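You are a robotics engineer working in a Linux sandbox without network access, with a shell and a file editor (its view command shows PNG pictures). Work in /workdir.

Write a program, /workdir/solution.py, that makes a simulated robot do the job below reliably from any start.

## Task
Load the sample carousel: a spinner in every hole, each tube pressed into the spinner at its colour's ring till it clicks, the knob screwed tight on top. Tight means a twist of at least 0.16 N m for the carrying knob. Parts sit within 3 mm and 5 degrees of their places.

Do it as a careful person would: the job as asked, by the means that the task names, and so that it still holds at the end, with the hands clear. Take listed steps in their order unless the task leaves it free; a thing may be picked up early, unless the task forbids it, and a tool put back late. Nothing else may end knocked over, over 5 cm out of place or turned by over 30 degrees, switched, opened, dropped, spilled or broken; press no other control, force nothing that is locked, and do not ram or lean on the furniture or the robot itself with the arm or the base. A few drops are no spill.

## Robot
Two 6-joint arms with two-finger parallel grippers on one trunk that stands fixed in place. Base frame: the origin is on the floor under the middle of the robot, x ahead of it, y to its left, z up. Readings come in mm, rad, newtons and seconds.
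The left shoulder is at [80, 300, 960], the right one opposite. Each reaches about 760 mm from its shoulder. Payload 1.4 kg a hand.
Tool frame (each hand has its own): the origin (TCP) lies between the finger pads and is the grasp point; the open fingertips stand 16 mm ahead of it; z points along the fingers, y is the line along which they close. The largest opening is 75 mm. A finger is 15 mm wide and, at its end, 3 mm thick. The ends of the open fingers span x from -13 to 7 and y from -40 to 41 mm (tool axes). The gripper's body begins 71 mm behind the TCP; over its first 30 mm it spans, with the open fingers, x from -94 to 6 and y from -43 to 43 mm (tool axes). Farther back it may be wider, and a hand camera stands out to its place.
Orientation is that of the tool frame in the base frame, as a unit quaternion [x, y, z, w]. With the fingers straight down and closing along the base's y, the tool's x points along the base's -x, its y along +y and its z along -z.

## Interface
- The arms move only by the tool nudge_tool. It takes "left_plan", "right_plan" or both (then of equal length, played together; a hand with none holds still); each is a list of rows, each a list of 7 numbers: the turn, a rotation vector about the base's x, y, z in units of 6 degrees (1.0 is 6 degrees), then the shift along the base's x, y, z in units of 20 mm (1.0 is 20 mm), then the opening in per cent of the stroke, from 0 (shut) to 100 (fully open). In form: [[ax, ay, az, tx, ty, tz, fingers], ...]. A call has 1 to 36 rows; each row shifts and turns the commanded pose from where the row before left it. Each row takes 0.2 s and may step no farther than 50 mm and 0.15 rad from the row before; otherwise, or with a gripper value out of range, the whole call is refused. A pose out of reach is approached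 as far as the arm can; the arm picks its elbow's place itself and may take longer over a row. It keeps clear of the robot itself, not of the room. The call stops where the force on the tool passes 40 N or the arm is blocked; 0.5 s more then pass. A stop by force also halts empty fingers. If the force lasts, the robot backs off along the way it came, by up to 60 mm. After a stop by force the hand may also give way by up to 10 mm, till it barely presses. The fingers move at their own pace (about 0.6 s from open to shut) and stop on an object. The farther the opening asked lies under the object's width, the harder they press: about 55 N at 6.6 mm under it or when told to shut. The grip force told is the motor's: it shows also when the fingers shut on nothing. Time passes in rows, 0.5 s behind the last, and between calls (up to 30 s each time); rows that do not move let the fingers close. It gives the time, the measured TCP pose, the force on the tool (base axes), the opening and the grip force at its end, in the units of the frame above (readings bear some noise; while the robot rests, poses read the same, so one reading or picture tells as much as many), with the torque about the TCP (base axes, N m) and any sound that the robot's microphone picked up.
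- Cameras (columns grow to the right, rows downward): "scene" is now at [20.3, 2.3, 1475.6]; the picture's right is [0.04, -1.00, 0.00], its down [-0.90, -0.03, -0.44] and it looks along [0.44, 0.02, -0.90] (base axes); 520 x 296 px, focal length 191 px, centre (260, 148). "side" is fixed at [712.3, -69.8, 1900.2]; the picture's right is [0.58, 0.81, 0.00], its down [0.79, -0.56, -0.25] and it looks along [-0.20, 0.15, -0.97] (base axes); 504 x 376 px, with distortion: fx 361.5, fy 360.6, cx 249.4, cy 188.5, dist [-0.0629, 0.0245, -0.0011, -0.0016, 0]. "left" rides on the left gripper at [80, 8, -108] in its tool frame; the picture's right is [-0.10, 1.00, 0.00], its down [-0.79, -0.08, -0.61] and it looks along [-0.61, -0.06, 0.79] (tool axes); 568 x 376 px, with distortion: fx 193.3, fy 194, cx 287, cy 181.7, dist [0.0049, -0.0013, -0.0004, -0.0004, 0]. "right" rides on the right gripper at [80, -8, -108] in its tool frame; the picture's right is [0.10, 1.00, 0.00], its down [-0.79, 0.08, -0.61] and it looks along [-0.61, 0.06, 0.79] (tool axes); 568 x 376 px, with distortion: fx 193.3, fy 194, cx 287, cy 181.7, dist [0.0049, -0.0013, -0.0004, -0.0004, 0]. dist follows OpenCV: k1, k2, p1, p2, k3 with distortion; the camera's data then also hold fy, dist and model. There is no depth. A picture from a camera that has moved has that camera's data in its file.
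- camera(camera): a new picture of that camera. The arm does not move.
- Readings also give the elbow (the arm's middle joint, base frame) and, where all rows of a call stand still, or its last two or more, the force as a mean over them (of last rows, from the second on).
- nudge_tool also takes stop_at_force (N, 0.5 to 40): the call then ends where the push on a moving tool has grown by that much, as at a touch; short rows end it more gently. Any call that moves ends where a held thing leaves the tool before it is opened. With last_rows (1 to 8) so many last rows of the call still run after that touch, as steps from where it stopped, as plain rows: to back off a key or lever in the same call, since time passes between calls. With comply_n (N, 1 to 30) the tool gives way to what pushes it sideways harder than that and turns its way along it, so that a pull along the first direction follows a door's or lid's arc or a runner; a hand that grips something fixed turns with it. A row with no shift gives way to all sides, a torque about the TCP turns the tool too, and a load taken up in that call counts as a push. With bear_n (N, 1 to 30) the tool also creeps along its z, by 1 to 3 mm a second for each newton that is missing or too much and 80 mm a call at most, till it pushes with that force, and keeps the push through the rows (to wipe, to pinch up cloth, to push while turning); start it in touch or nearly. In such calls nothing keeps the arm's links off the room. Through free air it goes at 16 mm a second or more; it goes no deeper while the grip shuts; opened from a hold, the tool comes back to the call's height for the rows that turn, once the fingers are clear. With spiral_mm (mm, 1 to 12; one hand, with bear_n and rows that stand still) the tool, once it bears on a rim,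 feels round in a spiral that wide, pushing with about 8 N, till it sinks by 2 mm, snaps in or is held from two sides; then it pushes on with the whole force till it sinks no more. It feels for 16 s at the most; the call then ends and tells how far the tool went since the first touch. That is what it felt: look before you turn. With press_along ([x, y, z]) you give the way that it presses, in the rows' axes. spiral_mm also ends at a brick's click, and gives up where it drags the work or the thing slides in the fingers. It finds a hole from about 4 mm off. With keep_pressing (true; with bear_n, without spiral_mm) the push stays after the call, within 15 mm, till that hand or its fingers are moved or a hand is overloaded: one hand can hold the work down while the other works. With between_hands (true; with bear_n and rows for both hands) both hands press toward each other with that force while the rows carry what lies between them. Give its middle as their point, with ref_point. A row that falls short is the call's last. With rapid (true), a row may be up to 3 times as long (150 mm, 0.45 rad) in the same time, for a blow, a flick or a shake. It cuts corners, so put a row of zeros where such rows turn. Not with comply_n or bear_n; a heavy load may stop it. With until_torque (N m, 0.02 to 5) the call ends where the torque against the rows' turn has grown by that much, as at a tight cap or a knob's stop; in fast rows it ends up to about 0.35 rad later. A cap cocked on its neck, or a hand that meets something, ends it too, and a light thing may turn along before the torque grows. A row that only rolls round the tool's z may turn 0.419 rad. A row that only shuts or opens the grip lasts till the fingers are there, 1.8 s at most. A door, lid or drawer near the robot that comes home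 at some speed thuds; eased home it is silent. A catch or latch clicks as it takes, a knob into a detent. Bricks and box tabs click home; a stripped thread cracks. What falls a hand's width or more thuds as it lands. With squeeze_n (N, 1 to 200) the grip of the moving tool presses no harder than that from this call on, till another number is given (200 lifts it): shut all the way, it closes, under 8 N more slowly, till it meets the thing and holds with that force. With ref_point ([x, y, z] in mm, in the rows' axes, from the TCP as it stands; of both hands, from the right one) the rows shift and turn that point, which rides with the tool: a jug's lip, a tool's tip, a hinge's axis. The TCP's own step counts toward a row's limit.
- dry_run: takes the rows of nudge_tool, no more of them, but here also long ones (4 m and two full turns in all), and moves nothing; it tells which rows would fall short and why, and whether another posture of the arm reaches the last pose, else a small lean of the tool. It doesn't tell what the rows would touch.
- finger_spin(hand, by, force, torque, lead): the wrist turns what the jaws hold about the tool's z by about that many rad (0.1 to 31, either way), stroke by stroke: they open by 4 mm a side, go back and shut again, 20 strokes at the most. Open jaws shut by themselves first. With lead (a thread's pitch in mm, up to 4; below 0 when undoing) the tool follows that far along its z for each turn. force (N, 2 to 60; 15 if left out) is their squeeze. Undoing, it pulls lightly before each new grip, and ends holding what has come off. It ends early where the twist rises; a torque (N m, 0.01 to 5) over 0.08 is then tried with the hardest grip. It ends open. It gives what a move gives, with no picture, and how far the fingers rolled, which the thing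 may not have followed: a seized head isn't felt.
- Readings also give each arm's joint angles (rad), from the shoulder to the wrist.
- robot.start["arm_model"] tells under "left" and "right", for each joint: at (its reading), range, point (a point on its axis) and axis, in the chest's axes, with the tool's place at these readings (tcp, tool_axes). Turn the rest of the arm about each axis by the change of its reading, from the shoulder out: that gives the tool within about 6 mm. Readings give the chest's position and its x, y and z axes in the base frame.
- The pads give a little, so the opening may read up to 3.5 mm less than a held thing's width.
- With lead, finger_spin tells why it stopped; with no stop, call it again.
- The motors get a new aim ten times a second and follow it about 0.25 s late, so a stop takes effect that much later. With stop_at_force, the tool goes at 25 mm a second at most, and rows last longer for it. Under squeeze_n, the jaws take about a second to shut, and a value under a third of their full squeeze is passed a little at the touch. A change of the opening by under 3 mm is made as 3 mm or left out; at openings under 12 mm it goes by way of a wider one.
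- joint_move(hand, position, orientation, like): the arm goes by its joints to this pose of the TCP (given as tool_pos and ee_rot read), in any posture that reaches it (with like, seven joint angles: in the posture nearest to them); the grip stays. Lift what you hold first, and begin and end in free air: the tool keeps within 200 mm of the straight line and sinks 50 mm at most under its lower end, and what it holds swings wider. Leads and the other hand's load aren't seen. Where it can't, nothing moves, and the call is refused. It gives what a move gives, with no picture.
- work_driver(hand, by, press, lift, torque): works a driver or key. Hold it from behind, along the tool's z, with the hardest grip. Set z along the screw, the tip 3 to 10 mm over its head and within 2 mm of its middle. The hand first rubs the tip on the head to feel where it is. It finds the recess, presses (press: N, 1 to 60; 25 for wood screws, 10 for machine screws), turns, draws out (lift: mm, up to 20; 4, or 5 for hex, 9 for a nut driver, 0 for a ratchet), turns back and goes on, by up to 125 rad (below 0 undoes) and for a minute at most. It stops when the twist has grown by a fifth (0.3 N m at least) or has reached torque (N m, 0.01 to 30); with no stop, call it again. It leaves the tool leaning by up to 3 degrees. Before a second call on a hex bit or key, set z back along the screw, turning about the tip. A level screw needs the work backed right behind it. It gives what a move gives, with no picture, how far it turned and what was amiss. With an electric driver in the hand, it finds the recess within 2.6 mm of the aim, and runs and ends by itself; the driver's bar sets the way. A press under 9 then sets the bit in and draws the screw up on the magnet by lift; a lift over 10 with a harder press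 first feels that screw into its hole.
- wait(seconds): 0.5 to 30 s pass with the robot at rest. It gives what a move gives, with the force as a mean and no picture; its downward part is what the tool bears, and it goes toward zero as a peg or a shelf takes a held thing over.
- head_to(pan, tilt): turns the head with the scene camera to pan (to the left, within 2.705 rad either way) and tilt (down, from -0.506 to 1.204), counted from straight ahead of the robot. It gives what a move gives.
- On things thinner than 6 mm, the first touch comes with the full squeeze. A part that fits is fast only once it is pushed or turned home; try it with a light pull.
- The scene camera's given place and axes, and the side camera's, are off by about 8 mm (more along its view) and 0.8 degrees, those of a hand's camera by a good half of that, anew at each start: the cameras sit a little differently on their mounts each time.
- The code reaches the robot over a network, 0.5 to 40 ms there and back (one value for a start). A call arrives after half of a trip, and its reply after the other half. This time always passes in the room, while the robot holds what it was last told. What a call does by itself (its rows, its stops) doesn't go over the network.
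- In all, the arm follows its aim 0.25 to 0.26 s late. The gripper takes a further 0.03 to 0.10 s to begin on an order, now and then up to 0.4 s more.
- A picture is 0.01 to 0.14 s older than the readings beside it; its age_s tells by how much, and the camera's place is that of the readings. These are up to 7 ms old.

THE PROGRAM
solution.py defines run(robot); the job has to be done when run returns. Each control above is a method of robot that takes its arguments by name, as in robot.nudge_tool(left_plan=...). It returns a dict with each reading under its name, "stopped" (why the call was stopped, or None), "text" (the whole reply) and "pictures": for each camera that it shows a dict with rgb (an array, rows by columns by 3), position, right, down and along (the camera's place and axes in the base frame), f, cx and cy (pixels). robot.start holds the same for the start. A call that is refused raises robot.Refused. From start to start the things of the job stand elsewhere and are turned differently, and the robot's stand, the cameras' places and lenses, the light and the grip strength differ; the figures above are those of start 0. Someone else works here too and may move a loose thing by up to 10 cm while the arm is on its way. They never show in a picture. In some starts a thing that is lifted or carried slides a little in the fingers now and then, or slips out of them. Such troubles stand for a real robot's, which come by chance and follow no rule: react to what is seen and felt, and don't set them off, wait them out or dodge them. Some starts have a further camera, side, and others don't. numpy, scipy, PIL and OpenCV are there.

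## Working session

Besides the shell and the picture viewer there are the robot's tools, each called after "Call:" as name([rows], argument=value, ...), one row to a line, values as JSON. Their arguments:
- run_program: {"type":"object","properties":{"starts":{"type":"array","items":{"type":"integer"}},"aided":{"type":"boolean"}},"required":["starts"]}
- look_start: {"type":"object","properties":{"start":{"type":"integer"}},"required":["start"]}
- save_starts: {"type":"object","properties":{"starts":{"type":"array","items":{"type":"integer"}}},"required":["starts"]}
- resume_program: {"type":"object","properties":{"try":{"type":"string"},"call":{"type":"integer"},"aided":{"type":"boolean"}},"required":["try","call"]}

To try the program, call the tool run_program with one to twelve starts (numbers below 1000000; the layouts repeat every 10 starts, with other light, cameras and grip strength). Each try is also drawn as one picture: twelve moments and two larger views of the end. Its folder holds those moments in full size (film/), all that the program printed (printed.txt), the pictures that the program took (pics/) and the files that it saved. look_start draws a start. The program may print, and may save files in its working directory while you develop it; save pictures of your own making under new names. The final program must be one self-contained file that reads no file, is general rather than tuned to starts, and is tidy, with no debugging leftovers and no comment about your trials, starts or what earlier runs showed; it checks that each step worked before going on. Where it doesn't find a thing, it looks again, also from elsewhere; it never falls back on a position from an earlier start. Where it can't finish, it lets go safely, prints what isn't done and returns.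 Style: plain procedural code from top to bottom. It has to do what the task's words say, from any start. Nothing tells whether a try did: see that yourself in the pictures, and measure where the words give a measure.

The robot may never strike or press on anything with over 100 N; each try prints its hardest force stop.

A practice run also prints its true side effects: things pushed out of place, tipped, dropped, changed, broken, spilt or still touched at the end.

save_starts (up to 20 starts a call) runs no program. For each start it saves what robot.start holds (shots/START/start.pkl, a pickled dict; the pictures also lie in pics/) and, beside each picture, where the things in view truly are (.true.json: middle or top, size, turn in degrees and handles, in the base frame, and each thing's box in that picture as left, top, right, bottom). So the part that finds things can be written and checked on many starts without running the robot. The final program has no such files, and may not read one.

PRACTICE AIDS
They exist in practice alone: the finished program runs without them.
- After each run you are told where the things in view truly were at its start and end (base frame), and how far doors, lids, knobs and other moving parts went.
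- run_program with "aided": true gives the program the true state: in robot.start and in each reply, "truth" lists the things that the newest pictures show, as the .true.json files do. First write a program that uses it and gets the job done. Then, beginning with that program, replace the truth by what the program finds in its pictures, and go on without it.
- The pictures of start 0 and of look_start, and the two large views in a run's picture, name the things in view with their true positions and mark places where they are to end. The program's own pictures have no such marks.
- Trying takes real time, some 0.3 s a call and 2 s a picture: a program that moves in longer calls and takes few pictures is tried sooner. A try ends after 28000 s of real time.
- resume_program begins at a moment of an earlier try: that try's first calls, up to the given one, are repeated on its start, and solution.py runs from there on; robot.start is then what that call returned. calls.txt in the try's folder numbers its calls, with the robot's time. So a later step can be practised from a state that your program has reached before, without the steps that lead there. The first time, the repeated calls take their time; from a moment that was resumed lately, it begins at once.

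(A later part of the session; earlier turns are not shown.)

```bash
cd /workdir; cat src/p4_motion.py src/p5_search.py
```

```text
# ---------------------------------------------------------------- keeping clear

class Setback(Exception):
    """A step did not work as planned."""


def hand_balls(s, hand, opening, loaded):
    """Balls in the tool frame that fill a hand and, if loaded, the part that it holds."""
    finger = FINGER_BALLS + [0, opening / 2, 0, 0]
    balls = [finger, finger * [1, -1, 1, 1], BODY_BALLS,
             [CAMERA_BALL * [1, np.sign(s.arms[hand].eye[1]), 1, 1]]]
    tcp, rot = true_tool(s, hand)[:2]
    for name in carried_by(s, hand) if loaded else []:
        origin, axes, _ = pose(s, name)
        for low, high, radius in CYLINDERS_FOR_CLEARANCE[kind_of(name)]:
            for height in np.arange(low + min(radius, 5), high, 12):
                balls.append([[*(origin + height * axes[:, 2] - tcp) @ rot, radius]])
    return np.vstack(balls)


def arm_balls(s, hand, q, balls):
    """The centres and radii of the balls that fill a whole arm, at each row of joint angles."""
    tcp, rot, _, points, _ = true_tool(s, hand, np.atleast_2d(q))
    share = np.linspace(0, 1, 6)[:, None]
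    elbow, wrist = points[:, 2:3], points[:, 3:4]
    centres = [tcp[:, None] + balls[:, :3] @ rot.swapaxes(1, 2), elbow + share * (wrist - elbow),
               elbow + share[1:3] * (points[:, 1:2] - elbow)]
    return np.concatenate(centres, 1), np.concatenate([balls[:, 3], [48, 42, 36, 36, 36, 40, 42, 42]])


def obstacles(s, hand, ignore=(), postures=None):
    """What an arm has to keep clear of, as padded cylinders, boxes and half spaces.

    The other arm counts where it is, or else in each of the given postures.
    """
    known = {}
    rows = [[0, 0, 900, *UP, 650, 55, 0], [*s.arms[hand].points[0] + [10, 0, 0], *UP, 50, 25, 35]]
    boxes = [(np.array([20.0, 0.0, 890.0]), np.eye(3), np.array([115.0, 410.0, 28.0]))]
    walls = [[*UP, -pose(s, "bench")[0][2]]] + s.walls
    for name in sorted(bodies(s) - set(ignore)):
        origin, rot, _ = pose(s, name, known)
        if name in BLOCKS:
            half = np.array(BLOCKS[name][:3]) * [1, 1, 0.5]
            if name == "tube rack" and not s.parts.keys() & TUBES:
                half[2] = (RACK_FLOOR + TUBE_LEN) / 2
            boxes.append((origin + half * UP, rot, half))
        elif root_of(s, name) not in HANDS:
            rows += [[*origin + low * rot[:, 2], *rot[:, 2], high - low, radius, 0]
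                     for low, high, radius in CYLINDERS_FOR_CLEARANCE[kind_of(name)]]
    arm = s.arms[other(hand)]
    for q in [arm.q] if postures is None else postures:
        centres, radii = arm_balls(s, other(hand), q, hand_balls(s, other(hand), arm.opening, True))
        rows += [[*centre, *UP, 0, 0, radius + 28] for centre, radius in zip(centres[0], radii)]
    return SimpleNamespace(cylinders=np.array(rows, np.float32), boxes=boxes, walls=np.array(walls))


def outside(excess):
    """The signed distance to a solid, from how far a point lies beyond it along each of its axes."""
    return (np.sqrt(sum(np.maximum(e, 0) ** 2 for e in excess))
            + np.minimum(np.max(excess, axis=0), 0))


def clearance(s, hand, q, balls, things):
    """The least gap between the arm and the obstacles at each row of joint angles, up to 40."""
    centres, radii = arm_balls(s, hand, q, balls)
    gaps = np.minimum((centres @ things.walls[:, :3].T + things.walls[:, 3]).min(2) - radii, 40)
    for middle, rot, half in things.boxes:
        excess = np.abs((centres - middle) @ rot) - half
        gaps = np.minimum(gaps, outside(np.moveaxis(excess, 2, 0)) - radii)
    low, high = centres.min((0, 1)) - 90, centres.max((0, 1)) + 90
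    centres = centres.astype(np.float32)
    for row in things.cylinders:
        axis, (length, radius, pad) = row[3:6], row[6:]
        middle, extent = row[:3] + axis * length / 2, np.abs(axis) * length / 2 + radius + pad
        if (middle + extent > low).all() and (middle - extent < high).all():
            off = centres - middle
            along = off @ axis
            across = np.sqrt(np.maximum(np.einsum("nki,nki->nk", off, off) - along ** 2, 0))
            gaps = np.minimum(gaps, outside([across - radius, np.abs(along) - length / 2]) - pad - radii)
    return gaps.min(1)


def effort(a, b):
    """About how far the hand and the arm travel between two postures, in mm."""
    return length_of((b - a) * [550, 500, 400, 240, 200, 130])


def between(a, b, step):
    return np.linspace(a, b, int(effort(a, b) / step) + 2)[1:]


def route(s, hand, goal):
    """Postures that lead to the goal through free air, by a raised or drawn-in way if need be."""
    arm, things = s.arms[hand], obstacles(s, hand)
    balls = hand_balls(s, hand, max(arm.opening, arm.order), True)
    ends = np.array([arm.q, goal])
    end_gaps = clearance(s, hand, ends, balls, things)
    tcps, rots = true_tool(s, hand, ends)[:2]
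    rise, back, tilt = combinations([0, 30, 60, 100, 150, 220], [0, 50, 120, 200], [0, 0.3])
    stops = []
    for end, tcp, rot in zip(ends, tcps, rots):
        outward = unit((tcp - arm.points[0]) * [1, 1, 0])
        q = joints_for(s, hand, tcp + np.outer(rise, UP) - np.outer(back, outward),
                       turn(np.outer(tilt, np.cross(outward, UP))) @ rot)[1:]
        q = q[room_of(arm, q) > 0.05]
        stops.append([end, *q[clearance(s, hand, q, balls, things) > 15]] if len(q) else [end])
    ways = sorted(([ends[0], a, b, goal] for a in stops[0] for b in stops[1]),
                  key=lambda way: sum(effort(a, b) for a, b in zip(way, way[1:])))
    shortfalls = {}

    def shortfall(a, b):
        key = a.tobytes() + b.tobytes()
        if key not in shortfalls:
            q = between(a, b, 14)
            away = length_of(true_tool(s, hand, q)[0][:, None] - tcps)
            needed = np.minimum((end_gaps - 2 + 0.25 * np.maximum(away - 15, 0)).min(1), 25)
            shortfalls[key] = (needed - clearance(s, hand, q, balls, things)).max()
        return shortfalls[key]

    for allowed in (0, 8):
        for way in ways[:400]:
            if all(shortfall(way[k], way[k + 1]) <= allowed for k in (0, 2, 1)):
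                return np.vstack([between(a, b, 36) for a, b in zip(way, way[1:]) if effort(a, b) > 0.1]
                                 or [goal[None]])
    raise Setback(f"no free way for the {hand} arm")


# ---------------------------------------------------------------- moving

def send(s, hand, aims, orders=None, **options):
    """Play joint commands, with an opening for each, as the rows of as few calls as possible."""
    arm = s.arms[hand]
    orders = [arm.order] * len(aims) if orders is None else orders
    path, openings = [arm.aim], []
    for aim, order in zip(aims, orders):
        tcp, rot = forward(arm, np.array([path[-1], aim]))[:2]
        count = int(max(length_of(tcp[1] - tcp[0]) / 45, length_of(turn_between(*rot)) / 0.135)) + 1
        path += list(np.linspace(path[-1], aim, count + 1)[1:])
        openings += [np.clip(order / OPEN * 100, 0, 100)] * count
    tcp, rot = forward(arm, np.array(path))[:2]
    rows = np.column_stack([turn_between(rot[:-1], rot[1:]) / (6 * DEG), np.diff(tcp, axis=0) / 20,
                            openings]).round(6)
    arm.aim, arm.order = path[-1], orders[-1]
    for part in np.array_split(rows, -(-len(rows) // 36)):
        reply = s.robot.nudge_tool(**{hand + "_plan": part.tolist()}, **options)
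        take_readings(s, reply)
        if reply["stopped"] or "out of reach" in reply["text"]:
            arm.aim, arm.aim_known = arm.q.copy(), False
            raise Setback(f"the {hand} arm stopped: {reply['stopped'] or 'out of reach'}")


def lag_at(arm, q):
    """How far each joint's command has to run ahead of it, down and up its range, in a posture."""
    return arm.lag + LAG_GROWTH * (length_of((forward(arm, q)[0] - arm.points[0])[:2]) / 400 - 1.05)


def commands_along(arm, path):
    """Commands that lead the joints along a path, each running ahead of its joint by the friction."""
    aims, lag, at, way = [], arm.aim - arm.q, arm.q, np.zeros(6, int)
    for q in path:
        way = np.where(np.abs(q - at) > 0.04 * DEG, np.sign(q - at), way).astype(int)
        lag = np.where(way != 0, lag_at(arm, q)[(way + 1) // 2, range(6)], lag)
        at = np.where(np.abs(q - at) > 0.04 * DEG, q, at)
        aims.append(at + lag)
    return np.array(aims), way


def follow(s, hand, path, free=True, ease=0.8):
    """Move along a path of postures, and at its end ease the commands' lead by a share.

    A move through free air also measures the friction anew.
    """
    arm, start = s.arms[hand], s.arms[hand].q
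    aims, way = commands_along(arm, path)
    taken_up = start + 0.85 * (aims[0] - path[0]) + 0.15 * (arm.aim - start)
    lag = lag_at(arm, path[-1])
    rest = np.where(way != 0, (1 - ease) * aims[-1] + ease * (path[-1] + lag.mean(0)), aims[-1])
    send(s, hand, [taken_up, *aims, *[aims[-1]] * 3, rest])
    if free and arm.aim_known:
        friction_note(s, hand, start, path, aims, way)  #DEV
        side = (way + 1) // 2, range(6)
        change = np.clip(aims[-1] - arm.q - lag[side], -1.0 * DEG, 1.0 * DEG)
        arm.lag[side] += 0.4 * change * (way != 0)
        arm.lag[1] = np.maximum(arm.lag[1], arm.lag[0] + 0.5 * np.diff(LAG, axis=0)[0])
    note("follow", hand, "n", len(path), "move", (path[-1] - start) / DEG, "miss", (arm.q - path[-1]) / DEG,  #DEV
         "mm", forward(arm, arm.q)[0] - forward(arm, path[-1])[0])  #DEV


def line(s, hand, tcp, rot, step):
    """The postures along a straight line from where the tool truly is to a pose."""
    here, axes = true_tool(s, hand)[:2]
    rotation = turn_between(axes, rot)
    count = int(max(length_of(tcp - here), 200 * length_of(rotation)) / step) + 1
    share = np.linspace(0, 1, count + 1)[1:, None]
    path = joints_for(s, hand, here + share * (tcp - here), turn(share * rotation) @ axes)
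    if room_of(s.arms[hand], path).min() < -0.05:
        raise Setback(f"a pose is out of the {hand} arm's reach")
    return path


def glide(s, hand, tcp, rot=None, step=12, free=True):
    follow(s, hand, line(s, hand, tcp, true_tool(s, hand)[1] if rot is None else rot, step), free)


def rise(s, hand, height):
    """Lift a hand straight up by as much of a height as its arm reaches."""
    tcp, rot = true_tool(s, hand)[:2]
    path = joints_for(s, hand, tcp + np.outer(np.linspace(0, height, int(height / 8) + 2)[1:], UP), rot)
    follow(s, hand, path[:max(np.cumprod(room_of(s.arms[hand], path) > -0.05).sum(), 1)], free=False)


def retake_command(s, hand):
    """Set an arm's command anew, to where the arm is, after a stop has shifted it."""
    arm = s.arms[hand]
    if not arm.aim_known:
        aim = np.clip(arm.q + lag_at(arm, arm.q).mean(0), arm.low + 0.02, arm.high - 0.02)
        tcp, rot = forward(arm, aim)[:2]
        take_readings(s, s.robot.joint_move(hand=hand, position=tcp.tolist(), like=np.insert(aim, 2, 0).tolist(),
                                            orientation=Rotation.from_matrix(rot).as_quat().tolist()))
        arm.aim, arm.aim_known = aim, True


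def travel(s, hand, goal):
    """Go to a posture through free air."""
    retake_command(s, hand)
    follow(s, hand, route(s, hand, goal))


def set_fingers(s, hand, opening, squeeze=None):
    arm = s.arms[hand]
    options = {} if squeeze is None else {"squeeze_n": squeeze}
    if squeeze is not None or abs(arm.order - opening) > 1 or abs(arm.opening - opening) > 3:
        send(s, hand, [arm.aim] * 4, [opening] * 4, **options)


# ---------------------------------------------------------------- searching a picture

CELL = 4.0
# The height of the plane in which a body is sought, its radius, and the turns that are tried.
SOUGHT = {"carousel": (PLATE_Z, 104, np.arange(0, 360, 9) * DEG),
          "spinner rack": (55, 112, np.arange(0, 180, 9) * DEG),
          "tube rack": (60, 106, np.arange(0, 180, 9) * DEG),
          "knob": (22, 24, [0.0])}


def put(s, name, xy, yaw, spread=(12, 12, 0.1)):
    """Say that a stand, or a part, stands on the bench."""
    if name in STANDS:
        reset(s, name, [*xy, yaw], spread)
        s.found.add(name)
    else:
        seat_part(s, name, "bench", [*xy, 0], [*spread[:2], 0.2, 0.004, 0.004])


def plane_grid(centre, half):
    steps = np.arange(-int(half / CELL), int(half / CELL) + 1) * CELL
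    return centre + np.stack([*np.meshgrid(steps, steps), np.zeros((len(steps),) * 2)], -1)


def likeness(s, lens, image, name, centre, reach, yaws):
    """The places within reach of a centre that look most like a body: score, x, y and turn."""
    height, radius, _ = SOUGHT[kind_of(name)]
    trial = copy_of(s)
    centre = np.array([*centre[:2], pose(s, "bench")[0][2] + height])
    patch, area = plane_grid(centre, radius + 24), plane_grid(centre, radius + 24 + reach)
    pixels = project(lens, area)
    blur = max(0.6 * length_of(centre - lens.at) / lens.focal[0] / CELL, 0.7)
    view = sample(image, pixels)
    view = cv2.GaussianBlur(cv2.medianBlur(view, 5) if name == "tube rack" else view, (0, 0), 0.7)
    margin = len(patch) // 2
    inside = in_picture(lens, pixels)[margin:-margin, margin:-margin]
    scores = []
    for yaw in yaws:
        put(trial, name, centre[:2], yaw)
        names = [name] if name == "tube rack" else carried_by(trial, name)
        depth, colour = cast(draw_scene(trial, {}, names, ()), lens.at, patch.reshape(-1, 3))
        drawn = cv2.GaussianBlur(colour.reshape(patch.shape).astype(np.float32), (0, 0), blur)
        mask = cv2.dilate(np.isfinite(depth).reshape(patch.shape[:2]).astype(np.float32),
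                          cv2.getStructuringElement(cv2.MORPH_ELLIPSE, (9, 9)))
        scores.append(correlation(view, drawn, mask, 0.2 if name == "tube rack" else 2) * inside)
    best, which = np.max(scores, 0), np.argmax(scores, 0)
    peaks = np.argwhere((best == cv2.dilate(best, np.ones((11, 11)))) & (best > 0))
    return sorted(((best[i, j], *area[i + margin, j + margin, :2], yaws[which[i, j]]) for i, j in peaks),
                  reverse=True)


def features(rgb, strongest=2):
    """Colours as brightness and hue, with a limit to the hue's strength."""
    grey = rgb.mean(-1, keepdims=True)
    hue = 1.2 * (rgb - grey) / (grey + 40)
    hue /= np.maximum(length_of(hue) / strongest, 1)[..., None]
    return np.concatenate([np.sqrt(grey / 255), hue], -1).astype(np.float32)


def correlation(view, drawn, mask, strongest):
    """How well a masked drawing agrees with each place in a view, in brightness and in hue."""
    def summed(values, weights):
        return cv2.matchTemplate(values, weights, cv2.TM_CCORR)

    view, drawn, mask = features(view, strongest), features(drawn, strongest), mask / mask.sum()
    mean = (drawn * mask[..., None]).sum((0, 1))
    means = np.stack([summed(view[..., c], mask) for c in range(4)], -1)
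    spread = summed((view ** 2).sum(2), mask) - (means ** 2).sum(2)
    own = (mask[..., None] * (drawn - mean) ** 2).sum()
    agreed = summed(view, mask[..., None] * (drawn - mean)) / np.sqrt((np.maximum(spread, 0) + 0.05 * own) * own)
    return agreed - length_of(means[..., 1:] - mean[1:])


def search(s, lens, picture, name, centre, reach):
    """The likeliest places of a body in a picture, best first: score, x, y and turn."""
    image, yaws = picture["rgb"].astype(np.float32), SOUGHT[kind_of(name)][2]
    places = []
    for _, x, y, yaw in likeness(s, lens, image, name, centre, reach, yaws)[:4]:
        finer = yaw + np.arange(-3, 4) * 3 * DEG if len(yaws) > 1 else yaws
        places += likeness(s, lens, image, name, [x, y], 20, finer)[:1]
    return sorted(places, reverse=True)
```

```bash
cd /workdir; cat src/p6_look.py src/p8_knob.py src/p9_run.py src/devhooks.py
```

```text
# ---------------------------------------------------------------- looking

def photograph(s, camera):
    picture = s.robot.camera(camera=camera)["pictures"][camera]
    snapshot(s, camera)  #DEV
    return picture


def look(s, hand, names=None):
    """Refine the estimate by a hand's picture; tells for each body how much of it was seen.

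    A stand, or a part on the bench, that fails to show where it should is doubted and left out.
    """
    picture, names = photograph(s, hand), sorted(bodies(s)) if names is None else names
    before = s.x.copy(), s.cov.copy()
    result = fit_picture(s, hand, picture, names)
    roots = {root: shown(result, carried_by(s, root)) for root in {root_of(s, n) for n in names} - set(HANDS)}
    missing = {root for root, (share, count) in roots.items() if share < 0.3 and count > 50}
    s.doubted = (s.doubted | missing) - {root for root, (share, count) in roots.items() if share > 0.6 and count > 50}
    if missing:
        s.x, s.cov = before
        result = fit_picture(s, hand, picture, [name for name in names if root_of(s, name) not in missing])
    for name in TUBES:
        if name in s.parts and s.parts[name].on in HANDS:
            result["glass"] = 1.0, fit_glass(s, hand, picture, name)
    note("look", hand, brief(result), "ROOTS", brief(roots), "MISSING %s" % missing if missing else "")  #DEV
    return result


def shown(result, names):
    """The share of the bodies' expected edges that a fit found, and how many it expected."""
    shares, counts = np.array([result.get(name, (0, 0)) for name in names], float).T
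    return shares @ counts / max(counts.sum(), 1), counts.sum()


def viewpoint(s, hand, target, sights, distances, dips, earlier=(), busy=None, ignore=()):
    """A free posture from which a hand's camera sees the sights round a target, from another side than earlier.

    busy lists postures of the other arm that have to stay free as well.
    """
    arm = s.arms[hand]
    azimuth, distance, dip, aside, lower = combinations(
        np.arange(-180, 180, 10) * DEG, distances, dips, [-0.55, -0.3, 0, 0.3, 0.55], [-0.15, 0, 0.2])
    eyes = target - distance[:, None] * (np.cos(dip)[:, None] * level(azimuth) - np.outer(np.sin(dip), UP))
    rot = tool_axes(azimuth + aside, 70 * DEG - dip + lower)
    q = inverse(arm, eyes - rot @ arm.eye, rot)
    room = room_of(arm, q)
    cost = (3 * np.log(distance) + effort(arm.q, q) / 1500 + 0.7 * np.abs(aside) + np.abs(lower)
            + 2 * np.abs(dip - dips[0]) + 3 * np.maximum(0.4 - room, 0)
            + 4 * (np.cos(np.subtract.outer(azimuth, earlier)) ** 2).max(1, initial=0))
    order = np.argsort(cost)
    order = order[room[order] > 0.12][:6000]
    balls, things = hand_balls(s, hand, OPEN, True), obstacles(s, hand, postures=busy)
    scene, own = draw_scene(s, {}, sorted(bodies(s) - set(ignore)), [other(hand)]), draw_scene(s, {}, [], [hand])
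    tcp, axes = true_tool(s, hand)[:2]
    eye, best = tcp + axes @ arm.eye, (np.inf, None)
    for batch in np.array_split(order, len(order) // 80 + 1):
        if not len(batch) or cost[batch[0]] > best[0]:
            break
        for k in batch[clearance(s, hand, q[batch], balls, things) > 25]:
            rays = sights - eyes[k]
            depth = np.minimum(cast(scene, eyes[k], sights)[0], cast(own, eye, eye + rays @ rot[k] @ axes.T)[0])
            seen = rays @ rot[k] @ arm.eye_axes
            beyond = (np.abs(seen[:, :2]) > 0.85 * arm.half_view * seen[:, 2:]).any(1)
            best = min(best, (cost[k] + 10 * np.mean(beyond | (depth < length_of(rays) - 6)), k))
    if best[1] is None:
        raise Setback(f"no place for the {hand} camera")
    k = best[1]
    note("view", hand, "az", azimuth[k] / DEG, "dist", distance[k], "dip", dip[k] / DEG, "aside", aside[k], "hidden", (best[0] - cost[k]) / 10)  #DEV
    return joints_for(s, hand, eyes[k] - rot[k] @ arm.eye, rot[k]), azimuth[k]


def adopt(s, hand, picture, name, place):
    """Move the estimate so that a body lies where a search of a hand's picture found it."""
    height, radius, yaws = SOUGHT[kind_of(name)]
    origin, rot, _ = pose(s, name)
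    period = len(yaws) * 9 * DEG
    yaw = bearing(rot[:, 0]) + (place[3] - bearing(rot[:, 0]) + period / 2) % period - period / 2
    marks = np.repeat(level(np.arange(4) * np.pi / 2) * radius * (len(yaws) > 1) + height * UP, 2, 0)
    seen = project(hand_lens(s, hand, picture), [*place[1:3], origin[2]] + marks @ turn(yaw * UP).T)
    mean, firmness = s.x.copy(), np.linalg.inv(s.cov)
    for _ in range(3):
        known = {}
        lens = hand_lens(s, hand, picture, known)
        origin, rot, _ = pose(s, name, known)
        edges = SimpleNamespace(points=origin + marks @ rot.T, across=np.tile(lens.axes.T[:2], (4, 1)),
                                tangents=np.tile(lens.axes.T[1::-1], (4, 1)),
                                owners=np.array([name] * 8), guess=np.zeros(8))
        linearise(lens, edges)
        offsets = ((seen - edges.pixels) * edges.normals).sum(1)
        information, _ = solve_edges(s, mean, firmness, body_maps(s, hand, lens, [name], known), edges,
                                     offsets, np.full(8, 0.1), [1e4])
    s.cov = np.linalg.inv(information)


def recognise(s, hand, picture, name, reach):
    """Search a hand's picture for a body near its estimate, and keep the find if its edges fit."""
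    for place in search(s, hand_lens(s, hand, picture), picture, name, point_on(s, name), reach)[:3]:
        trial = copy_of(s)
        adopt(trial, hand, picture, name, place)
        share, count = shown(fit_picture(trial, hand, picture, carried_by(s, name)), carried_by(s, name))
        note("recognise", hand, name, np.array(place), "share %.2f of %d" % (share, count))  #DEV
        if place[0] > 0.3 and share > 0.5 and count > 20:
            s.x, s.cov = trial.x, trial.cov
            return True
    return False


def top_points(s, name):
    height, radius, _ = SOUGHT[kind_of(name)]
    origin, rot, _ = pose(s, name)
    points = level(np.arange(8) * np.pi / 4) * radius * [1, 1 if name == "carousel" else 0.5, 0] + (height + 8) * UP
    if name == "tube rack":
        points = np.vstack([points, 0.7 * points * [1, 1, 0] + (RACK_FLOOR + COLLAR_TOP) * UP])
    return origin + points @ rot.T


def inspect(s, hand, name, earlier, reach):
    """Look at a body from above, from a side not among the earlier ones; gives the picture if it is there."""
    sights = top_points(s, name)
    set_fingers(s, hand, OPEN)
    goal, azimuth = viewpoint(s, hand, sights.mean(0), sights, [270, 320, 380, 450, 550],
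                              np.array([48, 38, 28, 18]) * DEG, earlier, ignore=carried_by(s, name))
    earlier.append(azimuth)
    travel(s, hand, goal)
    picture = photograph(s, hand)
    return picture if recognise(s, hand, picture, name, reach) else None


def nearer_hand(s, point):
    return min(HANDS, key=lambda hand: length_of(point - s.arms[hand].points[1]))


def fold(s, hand, swing=0.0):
    """Draw an arm in beside the trunk, turned outward by swing."""
    travel(s, hand, np.array([-swing, -0.7, 2.15, 1.05, np.pi / 2, 0]))


def turn_head(s, point):
    off = point - s.head
    tilt = min(np.arctan2(-off[2], length_of(off[:2])), 1.2)
    take_readings(s, s.robot.head_to(pan=float(bearing(off)), tilt=float(tilt)))


# ---------------------------------------------------------------- the survey

FAIR_SCORE = {"carousel": 0.55, "spinner rack": 0.6, "tube rack": 0.52, "knob": 0.7}


def overview(s, names):
    """Places where the head camera sees each of these bodies, with the arms folded out of its way."""
    places = {name: [] for name in names}
    middle = s.middle
    for swing in (0.0, 0.9, 1.7, -0.7):
        for hand in HANDS:
            fold(s, hand, swing)
        turn_head(s, middle)
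        picture = photograph(s, "scene")
        for name in names:
            places[name] += search(s, lens_of(picture), picture, name, middle, 500)
            places[name].sort(reverse=True)
            note("overview", name, np.array(places[name][:2]).ravel())  #DEV
        if all(found and found[0][0] > FAIR_SCORE[kind_of(name)] for name, found in places.items()):
            break
    return places


def confirm(s, name, places):
    """Check the places of a body with a hand's camera till it is found; gives two views of it."""
    for _, x, y, yaw in places[:3]:
        put(s, name, [x, y], yaw)
        hand, earlier, views = nearer_hand(s, point_on(s, name)), [], []
        for _ in range(3):
            picture = inspect(s, hand, name, earlier, 90)
            if picture:
                views.append((copy_of(s), hand, picture))
            if len(views) == 2:
                return views
    raise Setback(f"the {name} was not found")


def collar_misfit(s, hand, picture, name, doubt):
    """How unlike each colour a tube's collar looks, within doubt of its estimate, and how much of it shows."""
    lens, centre = hand_lens(s, hand, picture), point_on(s, name, COLLAR_FOOT + 8)
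    points = centre + np.column_stack(combinations(*[np.linspace(-doubt, doubt, 5)] * 2, [-2, 2]))
    pixels, depth = project(lens, points), cast(draw_scene(s, {}), lens.at, points)[0]
    clear = in_picture(lens, pixels) & (depth > length_of(points - lens.at) - 20)
    shades = features(np.multiply.outer([0.5, 0.62, 0.78, 1.0], np.array(list(COLOURS.values()), float)))
    seen = features(sample(picture["rgb"].astype(np.float32), pixels[None])[0])
    return np.percentile(length_of(seen[:, None, None] - shades).min(1), 15, axis=0), clear.mean()


def rack_tube(s, name, slot):
    seat_part(s, name, "tube rack", [*SLOTS[slot], RACK_FLOOR + 30], [0.4, 0.4, 0.1, 0.016, 0.016], pivot=30, slot=slot)


def sort_tubes(s, views):
    """Tell by their collars' colours which tube stands in which slot of the rack."""
    misfit = np.zeros((8, 8))
    for view, hand, picture in views:
        for slot, name in enumerate(TUBES):
            rack_tube(view, name, slot)
        for slot, name in enumerate(TUBES):
            unlike, clear = collar_misfit(view, hand, picture, name, 6)
            misfit[slot] += clear ** 3 * unlike
    for slot, colour in zip(*linear_sum_assignment(misfit)):
        rack_tube(s, TUBES[colour], slot)
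        note("slot", slot, TUBES[colour], misfit[slot, colour], np.sort(misfit[slot])[:3])  #DEV


def survey(s):
    """Find the carousel, the racks with their parts, and the knob."""
    for hand, arm in s.arms.items():
        follow(s, hand, between(arm.q, arm.q - [0, 0.4, 0, 0, 0, 0], 25))
        look(s, hand, [hand])
    for name, slot in zip(SPINNERS, SLOTS):
        seat_part(s, name, "spinner rack", [*slot, RACK_FLOOR + 20], [0.4, 0.4, 0.1, 0.01, 0.01], pivot=20)
    s.middle = 540 * level(np.array(s.now["head pan, tilt"][0])) + BENCH_Z * UP
    places = overview(s, STANDS + ("knob",))
    for name, found in places.items():
        if not found:
            raise Setback(f"the {name} was not found")
        put(s, name, found[0][1:3], found[0][3])
    s.middle = point_on(s, "carousel")
    back = unit(np.cross(point_on(s, "spinner rack") - point_on(s, "tube rack"), UP))
    back *= np.sign(back @ s.middle)
    s.walls.append([*-back, back @ s.middle + 150])
    for hand in HANDS:
        look(s, hand, [hand])
    sort_tubes(s, confirm(s, "tube rack", places["tube rack"]))
    look(s, nearer_hand(s, point_on(s, "tube rack")))
    fold(s, nearer_hand(s, point_on(s, "tube rack")))
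    for name in ("spinner rack", "knob", "carousel"):
        confirm(s, name, places[name])
    hand = other(nearer_hand(s, s.middle))
    fold(s, other(hand))
    inspect(s, hand, "carousel", [], 90)
    fold(s, hand)


# ---------------------------------------------------------------- screwing the knob on

# The twist, in N m, that has to be read for the knob to count as tight; it allows for the joints' friction.
TIGHT_TWIST = 0.3


def widest_stroke(s, hand, tilts):
    """The tilt, and the first and last bearing, of the longest clockwise turn a hand can give the knob."""
    things = obstacles(s, hand, ["knob"], postures=[])
    balls = hand_balls(s, hand, GRIPS["knob"].opening, False)
    post = point_on(s, "carousel", POST_Z)
    bearings = bearing(post - s.arms[hand].points[0]) + np.arange(66, -67, -3) * DEG
    strokes = []
    for tilt in tilts:
        rot = tool_axes(bearings, np.full(len(bearings), tilt))
        free = sum(strain(s, hand, post + rise * UP, rot, balls, things) for rise in (20, 45)) < 1.3
        ends = np.diff(np.r_[0, free, 0]).nonzero()[0].reshape(-1, 2) - [0, 1]
        strokes += [SimpleNamespace(hand=hand, tilt=tilt, first=bearings[a], last=bearings[b],
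                                    merit=bearings[a] - bearings[b] - 0.6 * tilt) for a, b in ends]
    return max(strokes, key=lambda stroke: stroke.merit, default=None)


def twist(s, hand, angle):
    """Turn the tool about the upright line through the stud; gives the twist that resists it at the end."""
    tcp, rot = true_tool(s, hand)[:2]
    stud = point_on(s, "carousel", STUD_Z)
    shares = np.linspace(0, 1, int(abs(angle) / (7 * DEG)) + 2)[1:]
    turns = turn(np.outer(shares * angle, UP))
    path = joints_for(s, hand, stud + turns @ (tcp - stud) - np.outer(shares, UP), turns @ rot)
    follow(s, hand, path[:max(np.cumprod(room_of(s.arms[hand], path) > -0.05).sum(), 1)], free=False, ease=0)
    torque = -np.sign(angle) * s.now[hand + "_wrist_torque"][2]
    send(s, hand, [s.arms[hand].q + lag_at(s.arms[hand], s.arms[hand].q).mean(0)] * 2)
    return torque


def knob_height(s):
    return (point_on(s, "knob") - point_on(s, "carousel", POST_Z))[2]


def start_knob(s):
    """Set the knob on the stud and give it a first turn."""
    plan = best_transfer(s, ["knob"], None)
    stroke = widest_stroke(s, plan.hand, [plan.tilt])
    if stroke:
        plan.put = tool_axes(stroke.first - 0.2 * (stroke.first - stroke.last), plan.tilt)
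    take(s, plan)
    set_in(s, plan)
    twist(s, plan.hand, 0.8 * (stroke.last - stroke.first) if stroke else -15 * DEG)
    set_fingers(s, plan.hand, GRIPS["knob"].opening)
    seat_part(s, "knob", "carousel", [0, 0, STUD_Z - 2.3], [0.3, 0.3, 1.5, 0.01, 0.01])
    tcp, rot = true_tool(s, plan.hand)[:2]
    look(s, other(plan.hand))
    glide(s, plan.hand, tcp - 35 * rot[:, 2])
    note("KNOB ON", shown(look(s, plan.hand), ["knob"]), knob_height(s))  #DEV


def tighten_knob(s):
    """Screw the knob down stroke by stroke, with a grip that slips before the carousel would turn."""
    strokes = [widest_stroke(s, hand, TILTS[::2]) for hand in HANDS]
    if not any(strokes):
        raise Setback("no hand can turn the knob")
    stroke = max(filter(None, strokes), key=lambda stroke: stroke.merit)
    hand, grip, first = stroke.hand, GRIPS["knob"], tool_axes(stroke.first, stroke.tilt)
    centre = lambda: point_on(s, "carousel", POST_Z + knob_height(s) + grip.height)
    sweep, firm = stroke.first - stroke.last, 0
    fold(s, other(hand))
    come_near(s, hand, "knob", centre() + 28 * UP, first, grip.opening)
    for _ in range(int(12 * 2 * np.pi / sweep)):
        loosen(s, "knob", [0.05, 0.05, 0.5, 0.001, 0.001])
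        loosen(s, "carousel", [0.2, 0.2, 0.003])
        check_carousel(s, hand)
        for _ in range(3):
            if length_of(centre() - true_tool(s, hand)[0]) > 3.5:
                glide(s, hand, centre(), first, step=8)
        set_fingers(s, hand, 0, 18 if firm else 12)
        check_grip(s, hand, "knob")
        torque = twist(s, hand, -min(sweep, 35 * DEG) if firm else -sweep)
        note("STROKE", "height", knob_height(s), "torque", torque, s.arms[hand].opening, s.now[hand + "_grip_force"])  #DEV
        set_fingers(s, hand, grip.opening)
        if firm and torque > TIGHT_TWIST and knob_height(s) < 2:
            tcp, rot = true_tool(s, hand)[:2]
            glide(s, hand, tcp - 35 * rot[:, 2])
            return
        firm = torque > 0.18
        bearings = np.linspace(bearing(true_tool(s, hand)[1][:, 2]), stroke.first, 2)
        bearings = np.linspace(stroke.first - wrap(np.diff(bearings)[0]), stroke.first, int(sweep / (8 * DEG)) + 2)[1:]
        follow(s, hand, joints_for(s, hand, centre(), tool_axes(bearings, np.full(len(bearings), stroke.tilt))))
    raise Setback("the knob did not come tight")


# ---------------------------------------------------------------- the job

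def find_again(s, name):
    """Look for a stand, or a part on the bench, that isn't where it was."""
    origin, rot, _ = pose(s, name)
    put(s, name, origin[:2], bearing(rot[:, 0]), (40, 40, 0.3))
    hands = sorted(HANDS, key=lambda hand: length_of(true_tool(s, hand)[0] - origin))
    if not any(recognise(s, hand, photograph(s, hand), name, 140) for hand in hands):
        confirm(s, name, overview(s, [name])[name])
    s.doubted.discard(name)


def recover(s):
    for name in sorted(s.doubted):
        find_again(s, name)


def persist(s, step, *arguments):
    """Do a step, and after a setback take stock and try it again."""
    for _ in range(4):
        try:
            return step(s, *arguments)
        except Setback as setback:
            note("SETBACK", step.__name__, arguments, setback, "\n" + _tb.format_exc())  #DEV
            snapshot(s, "setback")  #DEV
            if any(carried_by(s, hand) for hand in HANDS) or not s.doubted: raise  #DEV
            reason = setback
            recover(s)
    raise reason


def far_first(s):
    middle = point_on(s, "carousel")
    return sorted(range(8), key=lambda hole: -point_on(s, "carousel", 0, HOLES[hole]) @ (middle * [1, 1, 0]))


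def load_part(s, names, hole):
    plan = best_transfer(s, names, hole)
    take(s, plan)
    set_in(s, plan)
    let_sink(s, plan)


def load_spinner(s, hole):
    load_part(s, [name for name in SPINNERS if s.parts[name].on != "carousel"], hole)


def load_tube(s, hole):
    load_part(s, [TUBES[hole]], hole)


def run(robot):
    robot = Logged(robot)  #DEV
    s = new_state(robot)
    try:
        survey(s)
        for hole in far_first(s):
            persist(s, load_spinner, hole)
            snapshot(s, "done")  #DEV
        for hole in far_first(s):
            persist(s, load_tube, hole)
            persist(s, press, TUBES[hole])
            snapshot(s, "done")  #DEV
        persist(s, start_knob)
        persist(s, tighten_knob)
        for hand in HANDS:
            fold(s, hand)
        print("done")
    except Setback as setback:
        note("FAILED", setback, _tb.format_exc())  #DEV
        print("Not done:", setback)


import pickle as _pickle, time as _time, os as _os, traceback as _tb
np.set_printoptions(precision=2, suppress=True, linewidth=250)
_T0 = _time.time()
_CALLS = [0]
_LOG = [None]
def note(*words):
    if _LOG[0] is not None:
        print("[%d %.0fs]" % (_CALLS[0], _time.time() - _T0), *[("%.2f" % w if isinstance(w, float) else w) for w in words], file=_LOG[0], flush=True)
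    elif _os.environ.get("NOTE"):
        print(*[("%.2f" % w if isinstance(w, float) else w) for w in words])
def brief(result):
    return " ".join("%s:%.2f/%d" % (str(k).replace(" tube", "T").replace("spinner ", "S"), *v) for k, v in result.items() if v[1] >= 8)
def snapshot(s, tag):
    if _LOG[0] is None:
        return
    d = {k: v for k, v in vars(s).items() if k not in ("robot", "shown")}
    d["now"] = {k: v for k, v in s.now.items() if k != "pictures"}
    _os.makedirs("snap", exist_ok=True)
    _pickle.dump(d, open("snap/%04d_%s.pkl" % (_CALLS[0], tag), "wb"))
class Logged:
    def __init__(self, robot):
        self.r = robot
        self.start, self.Refused = robot.start, robot.Refused
        _LOG[0] = open("log.txt", "w")
        self.f = open("calls.pkl", "wb")
    def __getattr__(self, name):
        def call(**kw):
            o = getattr(self.r, name)(**kw)
            _CALLS[0] += 1
            _pickle.dump((_CALLS[0], name, kw, {k: v for k, v in o.items() if k != "pictures"}), self.f); self.f.flush()
            known = ("clock", "left_", "right_", "left joints", "right joints", "chest", "head pan")
            extra = [l for l in o.get("text", "").split("\n") if l.strip() and not l.startswith(known)]
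            if name != "camera" and (extra or o.get("stopped")):
                note("TEXT", name, o.get("stopped"), extra)
            return o
        return call
def resumed(robot, path):
    s = SimpleNamespace(**_pickle.load(open(path, "rb")))
    s.robot = Logged(robot)
    _CALLS[0] = int(_os.path.basename(path)[:4])
    if "left_tool_pos" in robot.start:
        s.now = robot.start
    return s
def truth(s, cam, *names):
    o = s.robot.camera(camera=cam); snapshot(s, cam)
    for t in (o.get("truth") or []):
        if any(n in t["name"] for n in names):
            note("TRUE", {k: v for k, v in t.items() if k not in ("box", "size")})
    return o["pictures"][cam]
def friction_note(s, hand, start, path, aims, way):
    if _LOG[0] is not None:
        with open("friction.pkl", "ab") as f:
            _pickle.dump(dict(hand=hand, start=start, path=np.array(path), aim=aims[-1], way=way, q=s.arms[hand].q, lever=true_tool(s, hand)[4]), f)
```

```bash
cd /workdir; cat src/p7_handle.py
```

```text
# ---------------------------------------------------------------- planning a transfer

TILTS = np.arange(33, 91, 3) * DEG
ASIDES = np.arange(-70, 71, 7) * DEG
APPROACH, HOVER, GAP = 45.0, 30.0, 14.0
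# How far a part may have slid and turned in the fingers during a long move.
SLIDE = np.array([1.5, 0.1, 1.5, 0.003, 0.04])
# For each sort of part: the height on it at which it is gripped, its width there, the opening
# round it, the squeeze, and how far it is lifted to come clear of its rack.
GRIPS = {"spinner": SimpleNamespace(height=66.0, width=25.0, opening=42.0, squeeze=25, lift=62.0, tolerance=0.8, entry=6),
         "tube": SimpleNamespace(height=151.0, width=12.0, opening=32.0, squeeze=25, lift=78.0, tolerance=0.45, entry=6),
         "knob": SimpleNamespace(height=24.0, width=35.0, opening=54.0, squeeze=25, lift=50.0, tolerance=0.6, entry=1)}


def grip_of(name):
    return GRIPS["tube" if name in TUBES else kind_of(name)]


def place_for(s, name, hole):
    """Where a part goes: the body that takes it, the height of the mouth there, and how deep it sinks."""
    if name in SPINNERS:
        return SimpleNamespace(on="carousel", at=HOLES[hole], mouth=PLATE_Z, depth=STEM_LEN, hole=hole)
    if name in TUBES:
        return SimpleNamespace(on=spinner_at(s, hole), at=(0, 0), mouth=SPINNER_LEN, depth=COLLAR_FOOT, hole=hole)
    return SimpleNamespace(on="carousel", at=(0, 0), mouth=STUD_Z, depth=STUD_Z - POST_Z, hole=None)


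def spinner_at(s, hole):
    for name in SPINNERS:
        if name in s.parts and s.parts[name].on == "carousel" and s.parts[name].slot == hole:
            return name
    return None


def mouth_of(s, place):
    return point_on(s, place.on, place.mouth, place.at)


def stances(s, hand, point):
    """The tool's axes for each tilt and each direction from which a hand may come at a point."""
    tilt, aside = combinations(TILTS, ASIDES)
    return tool_axes(bearing(point - s.arms[hand].points[0]) + aside, tilt)


def strain(s, hand, tcp, rot, balls, things, wanted=None):
    """A cost for each pose that grows near the joints' limits and near obstacles."""
    q = joints_for(s, hand, np.broadcast_to(tcp, (len(rot), 3)), rot)
    room, cost = room_of(s.arms[hand], q), np.full(len(rot), np.inf)
    ok = (room > 0.02) & (True if wanted is None else wanted)
    if ok.any():
        gap = clearance(s, hand, q[ok], balls, things)
        cost[ok] = (np.maximum(1 - room[ok] / 0.35, 0) ** 2 + 4 * np.maximum(1 - gap / 12, 0) ** 2
                    + np.where(gap < 2, np.inf, 0) + 0.25 * (q[ok, 4] - np.pi / 2) ** 2)
    return cost


def plan_transfer(s, hand, name, place):
    """The best way for a hand to take an upright part to its place, tilted alike at both ends."""
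    grip = grip_of(name)
    things = obstacles(s, hand, [name], postures=[])
    balls = hand_balls(s, hand, grip.opening, False)
    source, mouth = point_on(s, name, grip.height), mouth_of(s, place)
    takes, puts = stances(s, hand, source), stances(s, hand, mouth)
    take = strain(s, hand, source, takes, balls, things)
    for tcp in (source - APPROACH * takes[:, :, 2], source + grip.lift * UP):
        take += 0.5 * strain(s, hand, tcp, takes, balls, things, np.isfinite(take))
    hover = strain(s, hand, mouth + (grip.height + HOVER) * UP, puts, balls, things)
    balls = hand_balls(s, hand, grip.width + 14, False)
    depths = np.linspace(min(place.depth - 2, 0.14 * place.depth + 5), place.depth - 2, 8)
    lowered = [hover]
    for depth in depths:
        lowered.append(strain(s, hand, mouth + (grip.height - depth) * UP, puts, balls, things,
                              np.isfinite(lowered[-1])))
    lowered = hover + np.array(lowered[1:]) + 0.025 * (place.depth - depths)[:, None]
    take, put_cost = (c.reshape(len(TILTS), -1) for c in (take, lowered.min(0)))
    total = take.min(1) + put_cost.min(1) + 0.5 * (TILTS - 50 * DEG) ** 2
    t = np.argmin(total)
    a, b = t * len(ASIDES) + take[t].argmin(), t * len(ASIDES) + put_cost[t].argmin()
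    return SimpleNamespace(hand=hand, name=name, place=place, cost=total[t], take=takes[a], put=puts[b],
                           tilt=TILTS[t], depth=depths[lowered[:, b].argmin()])


def best_transfer(s, names, hole):
    """The part among these, and the plan, for the easiest transfer; near parts and hands come first."""
    choices = sorted(((name, hand) for name in names for hand in HANDS),
                     key=lambda c: length_of(point_on(s, c[0]) - s.arms[c[1]].points[1]))
    plans = []
    for name, hand in choices:
        plans.append(plan_transfer(s, hand, name, place_for(s, name, hole)))
        if plans[-1].cost < 1.2:
            break
    plan = min(plans, key=lambda plan: plan.cost)
    note("PLAN", plan.name, "to", hole, plan.hand, "cost", plan.cost, "tilt", plan.tilt / DEG, "depth", plan.depth)  #DEV
    if not np.isfinite(plan.cost):
        raise Setback(f"no hand can bring the {kind_of(plan.name)} to its place")
    return plan


# ---------------------------------------------------------------- taking a part

def go_first(s, hand, goal):
    """Travel to a posture; the other arm is folded if it stands near the way."""
    way = np.linspace(s.arms[hand].q, goal, 5)[1:]
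    things = obstacles(s, other(hand), bodies(s), way)
    things.boxes, things.walls = [], things.walls[:1]
    if clearance(s, other(hand), s.arms[other(hand)].q, hand_balls(s, other(hand), OPEN, True), things)[0] < 20:
        fold(s, other(hand))
    try:
        route(s, hand, goal)
    except Setback:
        fold(s, other(hand))
    travel(s, hand, goal)


def hold(s, hand, name, height):
    """Say that a part, where it is now, lies between a hand's pads."""
    tcp, rot = true_tool(s, hand)[:2]
    origin, axes, _ = pose(s, name)
    axis = unit(axes[:, 2] @ rot * [1, 0, 1])
    seat_part(s, name, hand, (origin + height * axes[:, 2] - tcp) @ rot * [1, 0, 1], [0.8, 0.3, 0.6, 0.01, 0.015],
              pivot=height, axes=np.column_stack([np.cross([0, 1, 0], axis), [0, 1, 0], axis]))


def holds(s, hand, name):
    return -5 < s.arms[hand].opening - grip_of(name).width < 3


def check_grip(s, hand, name):
    if not holds(s, hand, name):
        raise Setback(f"the {name} is not between the fingers")


def reach_round(s, hand, name, height, rot, tolerance):
    """Bring the open fingers, from close by, round a part at a height on it."""
    for _ in range(4):
        glide(s, hand, point_on(s, name, height), rot, step=9)
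        look(s, hand)
        miss = point_on(s, name, height) - true_tool(s, hand)[0]
        note("reach miss", miss @ rot)  #DEV
        if length_of(miss) < tolerance:
            return
        tolerance += 0.7
    raise Setback(f"the fingers did not get round the {name}")


def come_near(s, hand, name, tcp, rot, opening):
    """Bring a hand to a pose near a part and make sure that the part is there."""
    set_fingers(s, hand, opening)
    go_first(s, hand, joints_for(s, hand, tcp, rot))
    share, count = shown(look(s, hand), [name])
    if root_of(s, name) in s.doubted or share < 0.35 or count < 10:
        s.doubted.add(root_of(s, name))
        raise Setback(f"the {name} is not where it was")


def take(s, plan):
    hand, name, grip, rot = plan.hand, plan.name, grip_of(plan.name), plan.take
    before = lambda: point_on(s, name, grip.height) - APPROACH * rot[:, 2]
    come_near(s, hand, name, before(), rot, grip.opening)
    if length_of(np.cross(before() - true_tool(s, hand)[0], rot[:, 2])) > 4:
        glide(s, hand, before(), rot)
    reach_round(s, hand, name, grip.height, rot, 2.5)
    set_fingers(s, hand, 0, grip.squeeze)
    note("gripped", s.arms[hand].opening, s.now[hand + "_grip_force"])  #DEV
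    check_grip(s, hand, name)
    hold(s, hand, name, grip.height)
    rise(s, hand, grip.lift)
    check_grip(s, hand, name)
    loosen(s, name, SLIDE)
    look(s, hand)
    note("in hand", s.x[s.index[name]] / [1, 1, 1, DEG, DEG])  #DEV


# ---------------------------------------------------------------- setting a part in

def upright_at(s, hand, name, foot, rot):
    """The tool's pose, near the axes rot, that stands the part it holds upright on a point."""
    tcp, axes = true_tool(s, hand)[:2]
    origin, part_axes, _ = pose(s, name)
    rot = turn(np.cross(rot @ (part_axes[:, 2] @ axes), UP)) @ rot
    return foot + rot @ ((tcp - origin) @ axes), rot


def entry_miss(s, hand, name, mouth):
    """By how much a held part's foot would miss a mouth if the shoulder alone lowered it.

    Also gives how each joint moves that landing point, and the shoulder's turn per mm down.
    """
    axes, points = true_tool(s, hand)[2:4]
    foot = point_on(s, name)
    moves = np.cross(axes, foot - points)
    slide, per_mm = moves[1] / moves[1, 2], -1 / moves[1, 2]
    miss = points[1] + turn(axes[1] * per_mm * (foot - mouth)[2]) @ (foot - points[1]) - mouth
    return (miss - slide * miss[2])[:2], (moves - np.outer(moves[:, 2], slide))[:, :2], per_mm


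def steer(s, hand, name, place, tolerance):
    """Bring a held part's foot over its mouth by the wrist, in fading swings that beat its friction."""
    arm, wrist = s.arms[hand], np.array([0, 0, 0, 1, 1, 0])
    swings = np.array([2.2, -2.1, 2, -1.9, 1.8, -1.7, 1.6, -1.5, 1.4, -1.3, 1.2, -1.1, 1, 0, 0])
    aim = np.where(wrist, arm.q + arm.lag.mean(0), arm.aim)
    for _ in range(4):
        miss, moves, _ = entry_miss(s, hand, name, mouth_of(s, place))
        note("steer miss", miss, "gap", (point_on(s, name) - mouth_of(s, place))[2])  #DEV
        if length_of(miss) < tolerance:
            break
        aim[3:5] += np.linalg.solve(moves[3:5].T, -miss)
        way = arm.way
        send(s, hand, aim + np.outer(swings, wrist * np.diff(LAG, axis=0)[0] / 2))
        arm.way = np.where(wrist, way, arm.way)


def lower_by_shoulder(s, hand, name, mouth, depth):
    per_mm = entry_miss(s, hand, name, mouth)[2]
    q, drop = s.arms[hand].q, (point_on(s, name) - mouth)[2] + depth
    follow(s, hand, between(q, q + [0, per_mm * drop, 0, 0, 0, 0], 3), free=False)


def pose_over(s, plan, height):
    """The tool's pose that holds a plan's part upright at a height over its mouth."""
    return upright_at(s, plan.hand, plan.name, mouth_of(s, plan.place) + height * UP, plan.put)


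def watch(s, plan, side):
    """Set the other hand's camera where it sees the mouth and the part, across a bearing; gives its own."""
    name, watcher, mouth = plan.name, other(plan.hand), mouth_of(s, plan.place)
    busy = [joints_for(s, plan.hand, *pose_over(s, plan, height))
            for height in (HOVER + 10, -plan.depth / 2, -plan.depth - 45)]
    rim = level(np.arange(6) * np.pi / 3) * 14 - (8 if name in TUBES else 0) * UP
    sights = mouth + np.vstack([rim, np.outer(np.linspace(0.1, 0.85, 5) * grip_of(name).height, UP)])
    busy.append(s.arms[plan.hand].q)
    set_fingers(s, watcher, OPEN)
    goal, azimuth = viewpoint(s, watcher, mouth + 15 * UP, sights, [160, 190, 225, 270, 320, 390, 470],
                              np.array([22, 14, 30, 38, 46]) * DEG, [side], busy,
                              [name, plan.place.on] if name in TUBES else [name])
    travel(s, watcher, goal)
    return azimuth


def check_carousel(s, hand):
    look(s, hand)
    if "carousel" in s.doubted:
        raise Setback("the carousel is not where it was")


def line_up(s, plan):
    """Watch a held part and move it till it stands upright just over its mouth."""
    hand, name, tolerance = plan.hand, plan.name, grip_of(plan.name).tolerance
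    for attempt in range(9):
        check_grip(s, hand, name)
        loosen(s, name, [0.2, 0.05, 0.2, 0.002, 0.003])
        look(s, hand)
        check_carousel(s, other(hand))
        mouth = mouth_of(s, plan.place)
        miss, gap = length_of(entry_miss(s, hand, name, mouth)[0]), (point_on(s, name) - mouth)[2]
        lean = length_of(pose(s, name)[1][:2, 2])
        note("line up: miss", entry_miss(s, hand, name, mouth)[0], "gap", gap, "lean", lean / DEG, "in hand", s.x[s.index[name]] / [1, 1, 1, DEG, DEG])  #DEV
        if miss < (1.4 + 0.1 * attempt) * tolerance and 2 < gap < GAP + 9 and lean < 2 * DEG:
            return
        if miss > 5 or not GAP - 5 < gap < GAP + 8 or lean > 1.5 * DEG:
            glide(s, hand, *pose_over(s, plan, GAP))
        if GAP - 5 < (point_on(s, name) - mouth)[2]:
            steer(s, hand, name, plan.place, tolerance)
    raise Setback(f"the {name} could not be lined up")


def enter(s, plan):
    """Lower a lined-up part a little way into its mouth; tells whether it went in."""
    hand, name = plan.hand, plan.name
    lower_by_shoulder(s, hand, name, mouth_of(s, plan.place), 5)
    glide(s, hand, *pose_over(s, plan, -min(2 * grip_of(name).entry + 2, plan.depth)), step=4, free=False)
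    loosen(s, name, SLIDE / 2)
    look(s, hand)
    look(s, other(hand))
    foot, axes, _ = pose(s, name)
    along = (foot - mouth_of(s, plan.place)) @ axes
    note("ENTER", along, "F", s.now[hand + "_ft_force"], "in hand", s.x[s.index[name]] / [1, 1, 1, DEG, DEG])  #DEV
    return along[2] < -grip_of(name).entry and length_of(along[:2]) < 2.5


def set_in(s, plan):
    """Carry a held part to its place and lower it in as far as the hand can go."""
    hand, name = plan.hand, plan.name
    check_carousel(s, other(hand))
    go_first(s, hand, joints_for(s, hand, *pose_over(s, plan, HOVER)))
    side = watch(s, plan, bearing(plan.put[:, 2]))
    for attempt in range(5):
        loosen(s, name, SLIDE)
        line_up(s, plan)
        if name in TUBES or attempt:
            side = watch(s, plan, side)
            line_up(s, plan)
        if enter(s, plan):
            return
        rise(s, hand, 20)
    raise Setback(f"the {name} did not go in")


def let_sink(s, plan):
    """Lower a part that has entered, let go of it, and see that it is seated."""
    hand, name, place = plan.hand, plan.name, plan.place
    if (point_on(s, name) - mouth_of(s, place))[2] > 4 - plan.depth:
        glide(s, hand, *pose_over(s, plan, -plan.depth), step=5, free=False)
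    note("LOWERED", point_on(s, name) - mouth_of(s, place), "of", plan.depth, s.now[hand + "_ft_force"])  #DEV
    set_fingers(s, hand, grip_of(name).width + 14)
    seat_part(s, name, place.on, [*place.at, place.mouth], [0.3, 0.3, 2, 0.012, 0.012], pivot=place.depth,
              slot=place.hole)
    rise(s, hand, 28)
    seen = [shown(look(s, camera), [name]) for camera in (other(hand), hand)]
    note("SEATED", name, seen, s.x[s.index[name]] / [1, 1, 1, DEG, DEG])  #DEV


# ---------------------------------------------------------------- pressing a tube home

STIFFNESS = np.array([80.0, 80.0, 80.0, 10.0, 10.0, 10.0])
# Where a tube that stands in its spinner can be gripped: the height, the width there, and a cost.
PRESS_GRIPS = ((152.0, 12.0, 0.0), (177.0, 8.0, 0.7))


def plan_press(s, name):
    """The best hand, grip and stance for pushing a tube down."""
    plans = []
    for hand in HANDS:
        things, balls = obstacles(s, hand, [name], postures=[]), hand_balls(s, hand, 26, False)
        above = point_on(s, name, TUBE_LEN + 30)
        rot = stances(s, hand, above)
        over = strain(s, hand, above, rot, balls, things)
        for height, width, cost in PRESS_GRIPS:
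            total = cost + 0.5 * over + strain(s, hand, point_on(s, name, height - 3), rot, balls, things, np.isfinite(over))
            total += 0.5 * (np.arccos(-rot[:, 2, 2]) - 40 * DEG) ** 2
            plans.append(SimpleNamespace(hand=hand, cost=total.min(), rot=rot[total.argmin()], height=height, width=width))
    return min(plans, key=lambda plan: plan.cost)


def push_aim(s, hand, q, force):
    """The joint command that makes the soft arm, held at the posture q, push straight down."""
    arm = s.arms[hand]
    tcp, _, axes, points = forward(arm, q)
    torque = np.cross(axes, points - tcp)[:, 2] / 1000
    friction = np.clip(torque / 0.05, -1, 1) * np.diff(lag_at(arm, q), axis=0)[0] / 2
    return q + lag_at(arm, q).mean(0) + friction * min(force / 3, 1) + force * torque / STIFFNESS


def press(s, name):
    """Push a tube that stands in its spinner down, harder each time, till it clicks."""
    plan = plan_press(s, name)
    hand, arm = plan.hand, s.arms[plan.hand]
    note("PRESS", name, hand, plan.cost, plan.height, np.arccos(-plan.rot[2, 2]) / DEG)  #DEV
    if not np.isfinite(plan.cost):
        raise Setback(f"no hand can press the {name}")
    come_near(s, hand, name, point_on(s, name, TUBE_LEN + 30), plan.rot, 26)
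    if length_of((point_on(s, name, TUBE_LEN) - true_tool(s, hand)[0])[:2]) > 4:
        glide(s, hand, point_on(s, name, TUBE_LEN + 30), plan.rot)
    reach_round(s, hand, name, plan.height, plan.rot, 2)
    set_fingers(s, hand, 0, 30)
    if not 3 < arm.opening < 15:
        raise Setback(f"the {name} is not between the fingers")
    q, start = arm.q, len(s.heard)
    clicked = lambda: "snap" in " ".join(s.heard[start:])
    for force in (9, 11.5, 14, 18):
        top = push_aim(s, hand, q, force)
        send(s, hand, [*np.linspace(arm.aim, top, 5)[1:], top, top, *np.linspace(top, push_aim(s, hand, q, 0), 5)])
        note("push", force, clicked(), (arm.q - q) / DEG, "opening", arm.opening, forward(arm, arm.q)[0] - forward(arm, q)[0])  #DEV
        if clicked():
            break
    set_fingers(s, hand, 26)
    rise(s, hand, TUBE_LEN + 25 - plan.height)
    if not clicked():
        raise Setback(f"the {name} did not click")
```

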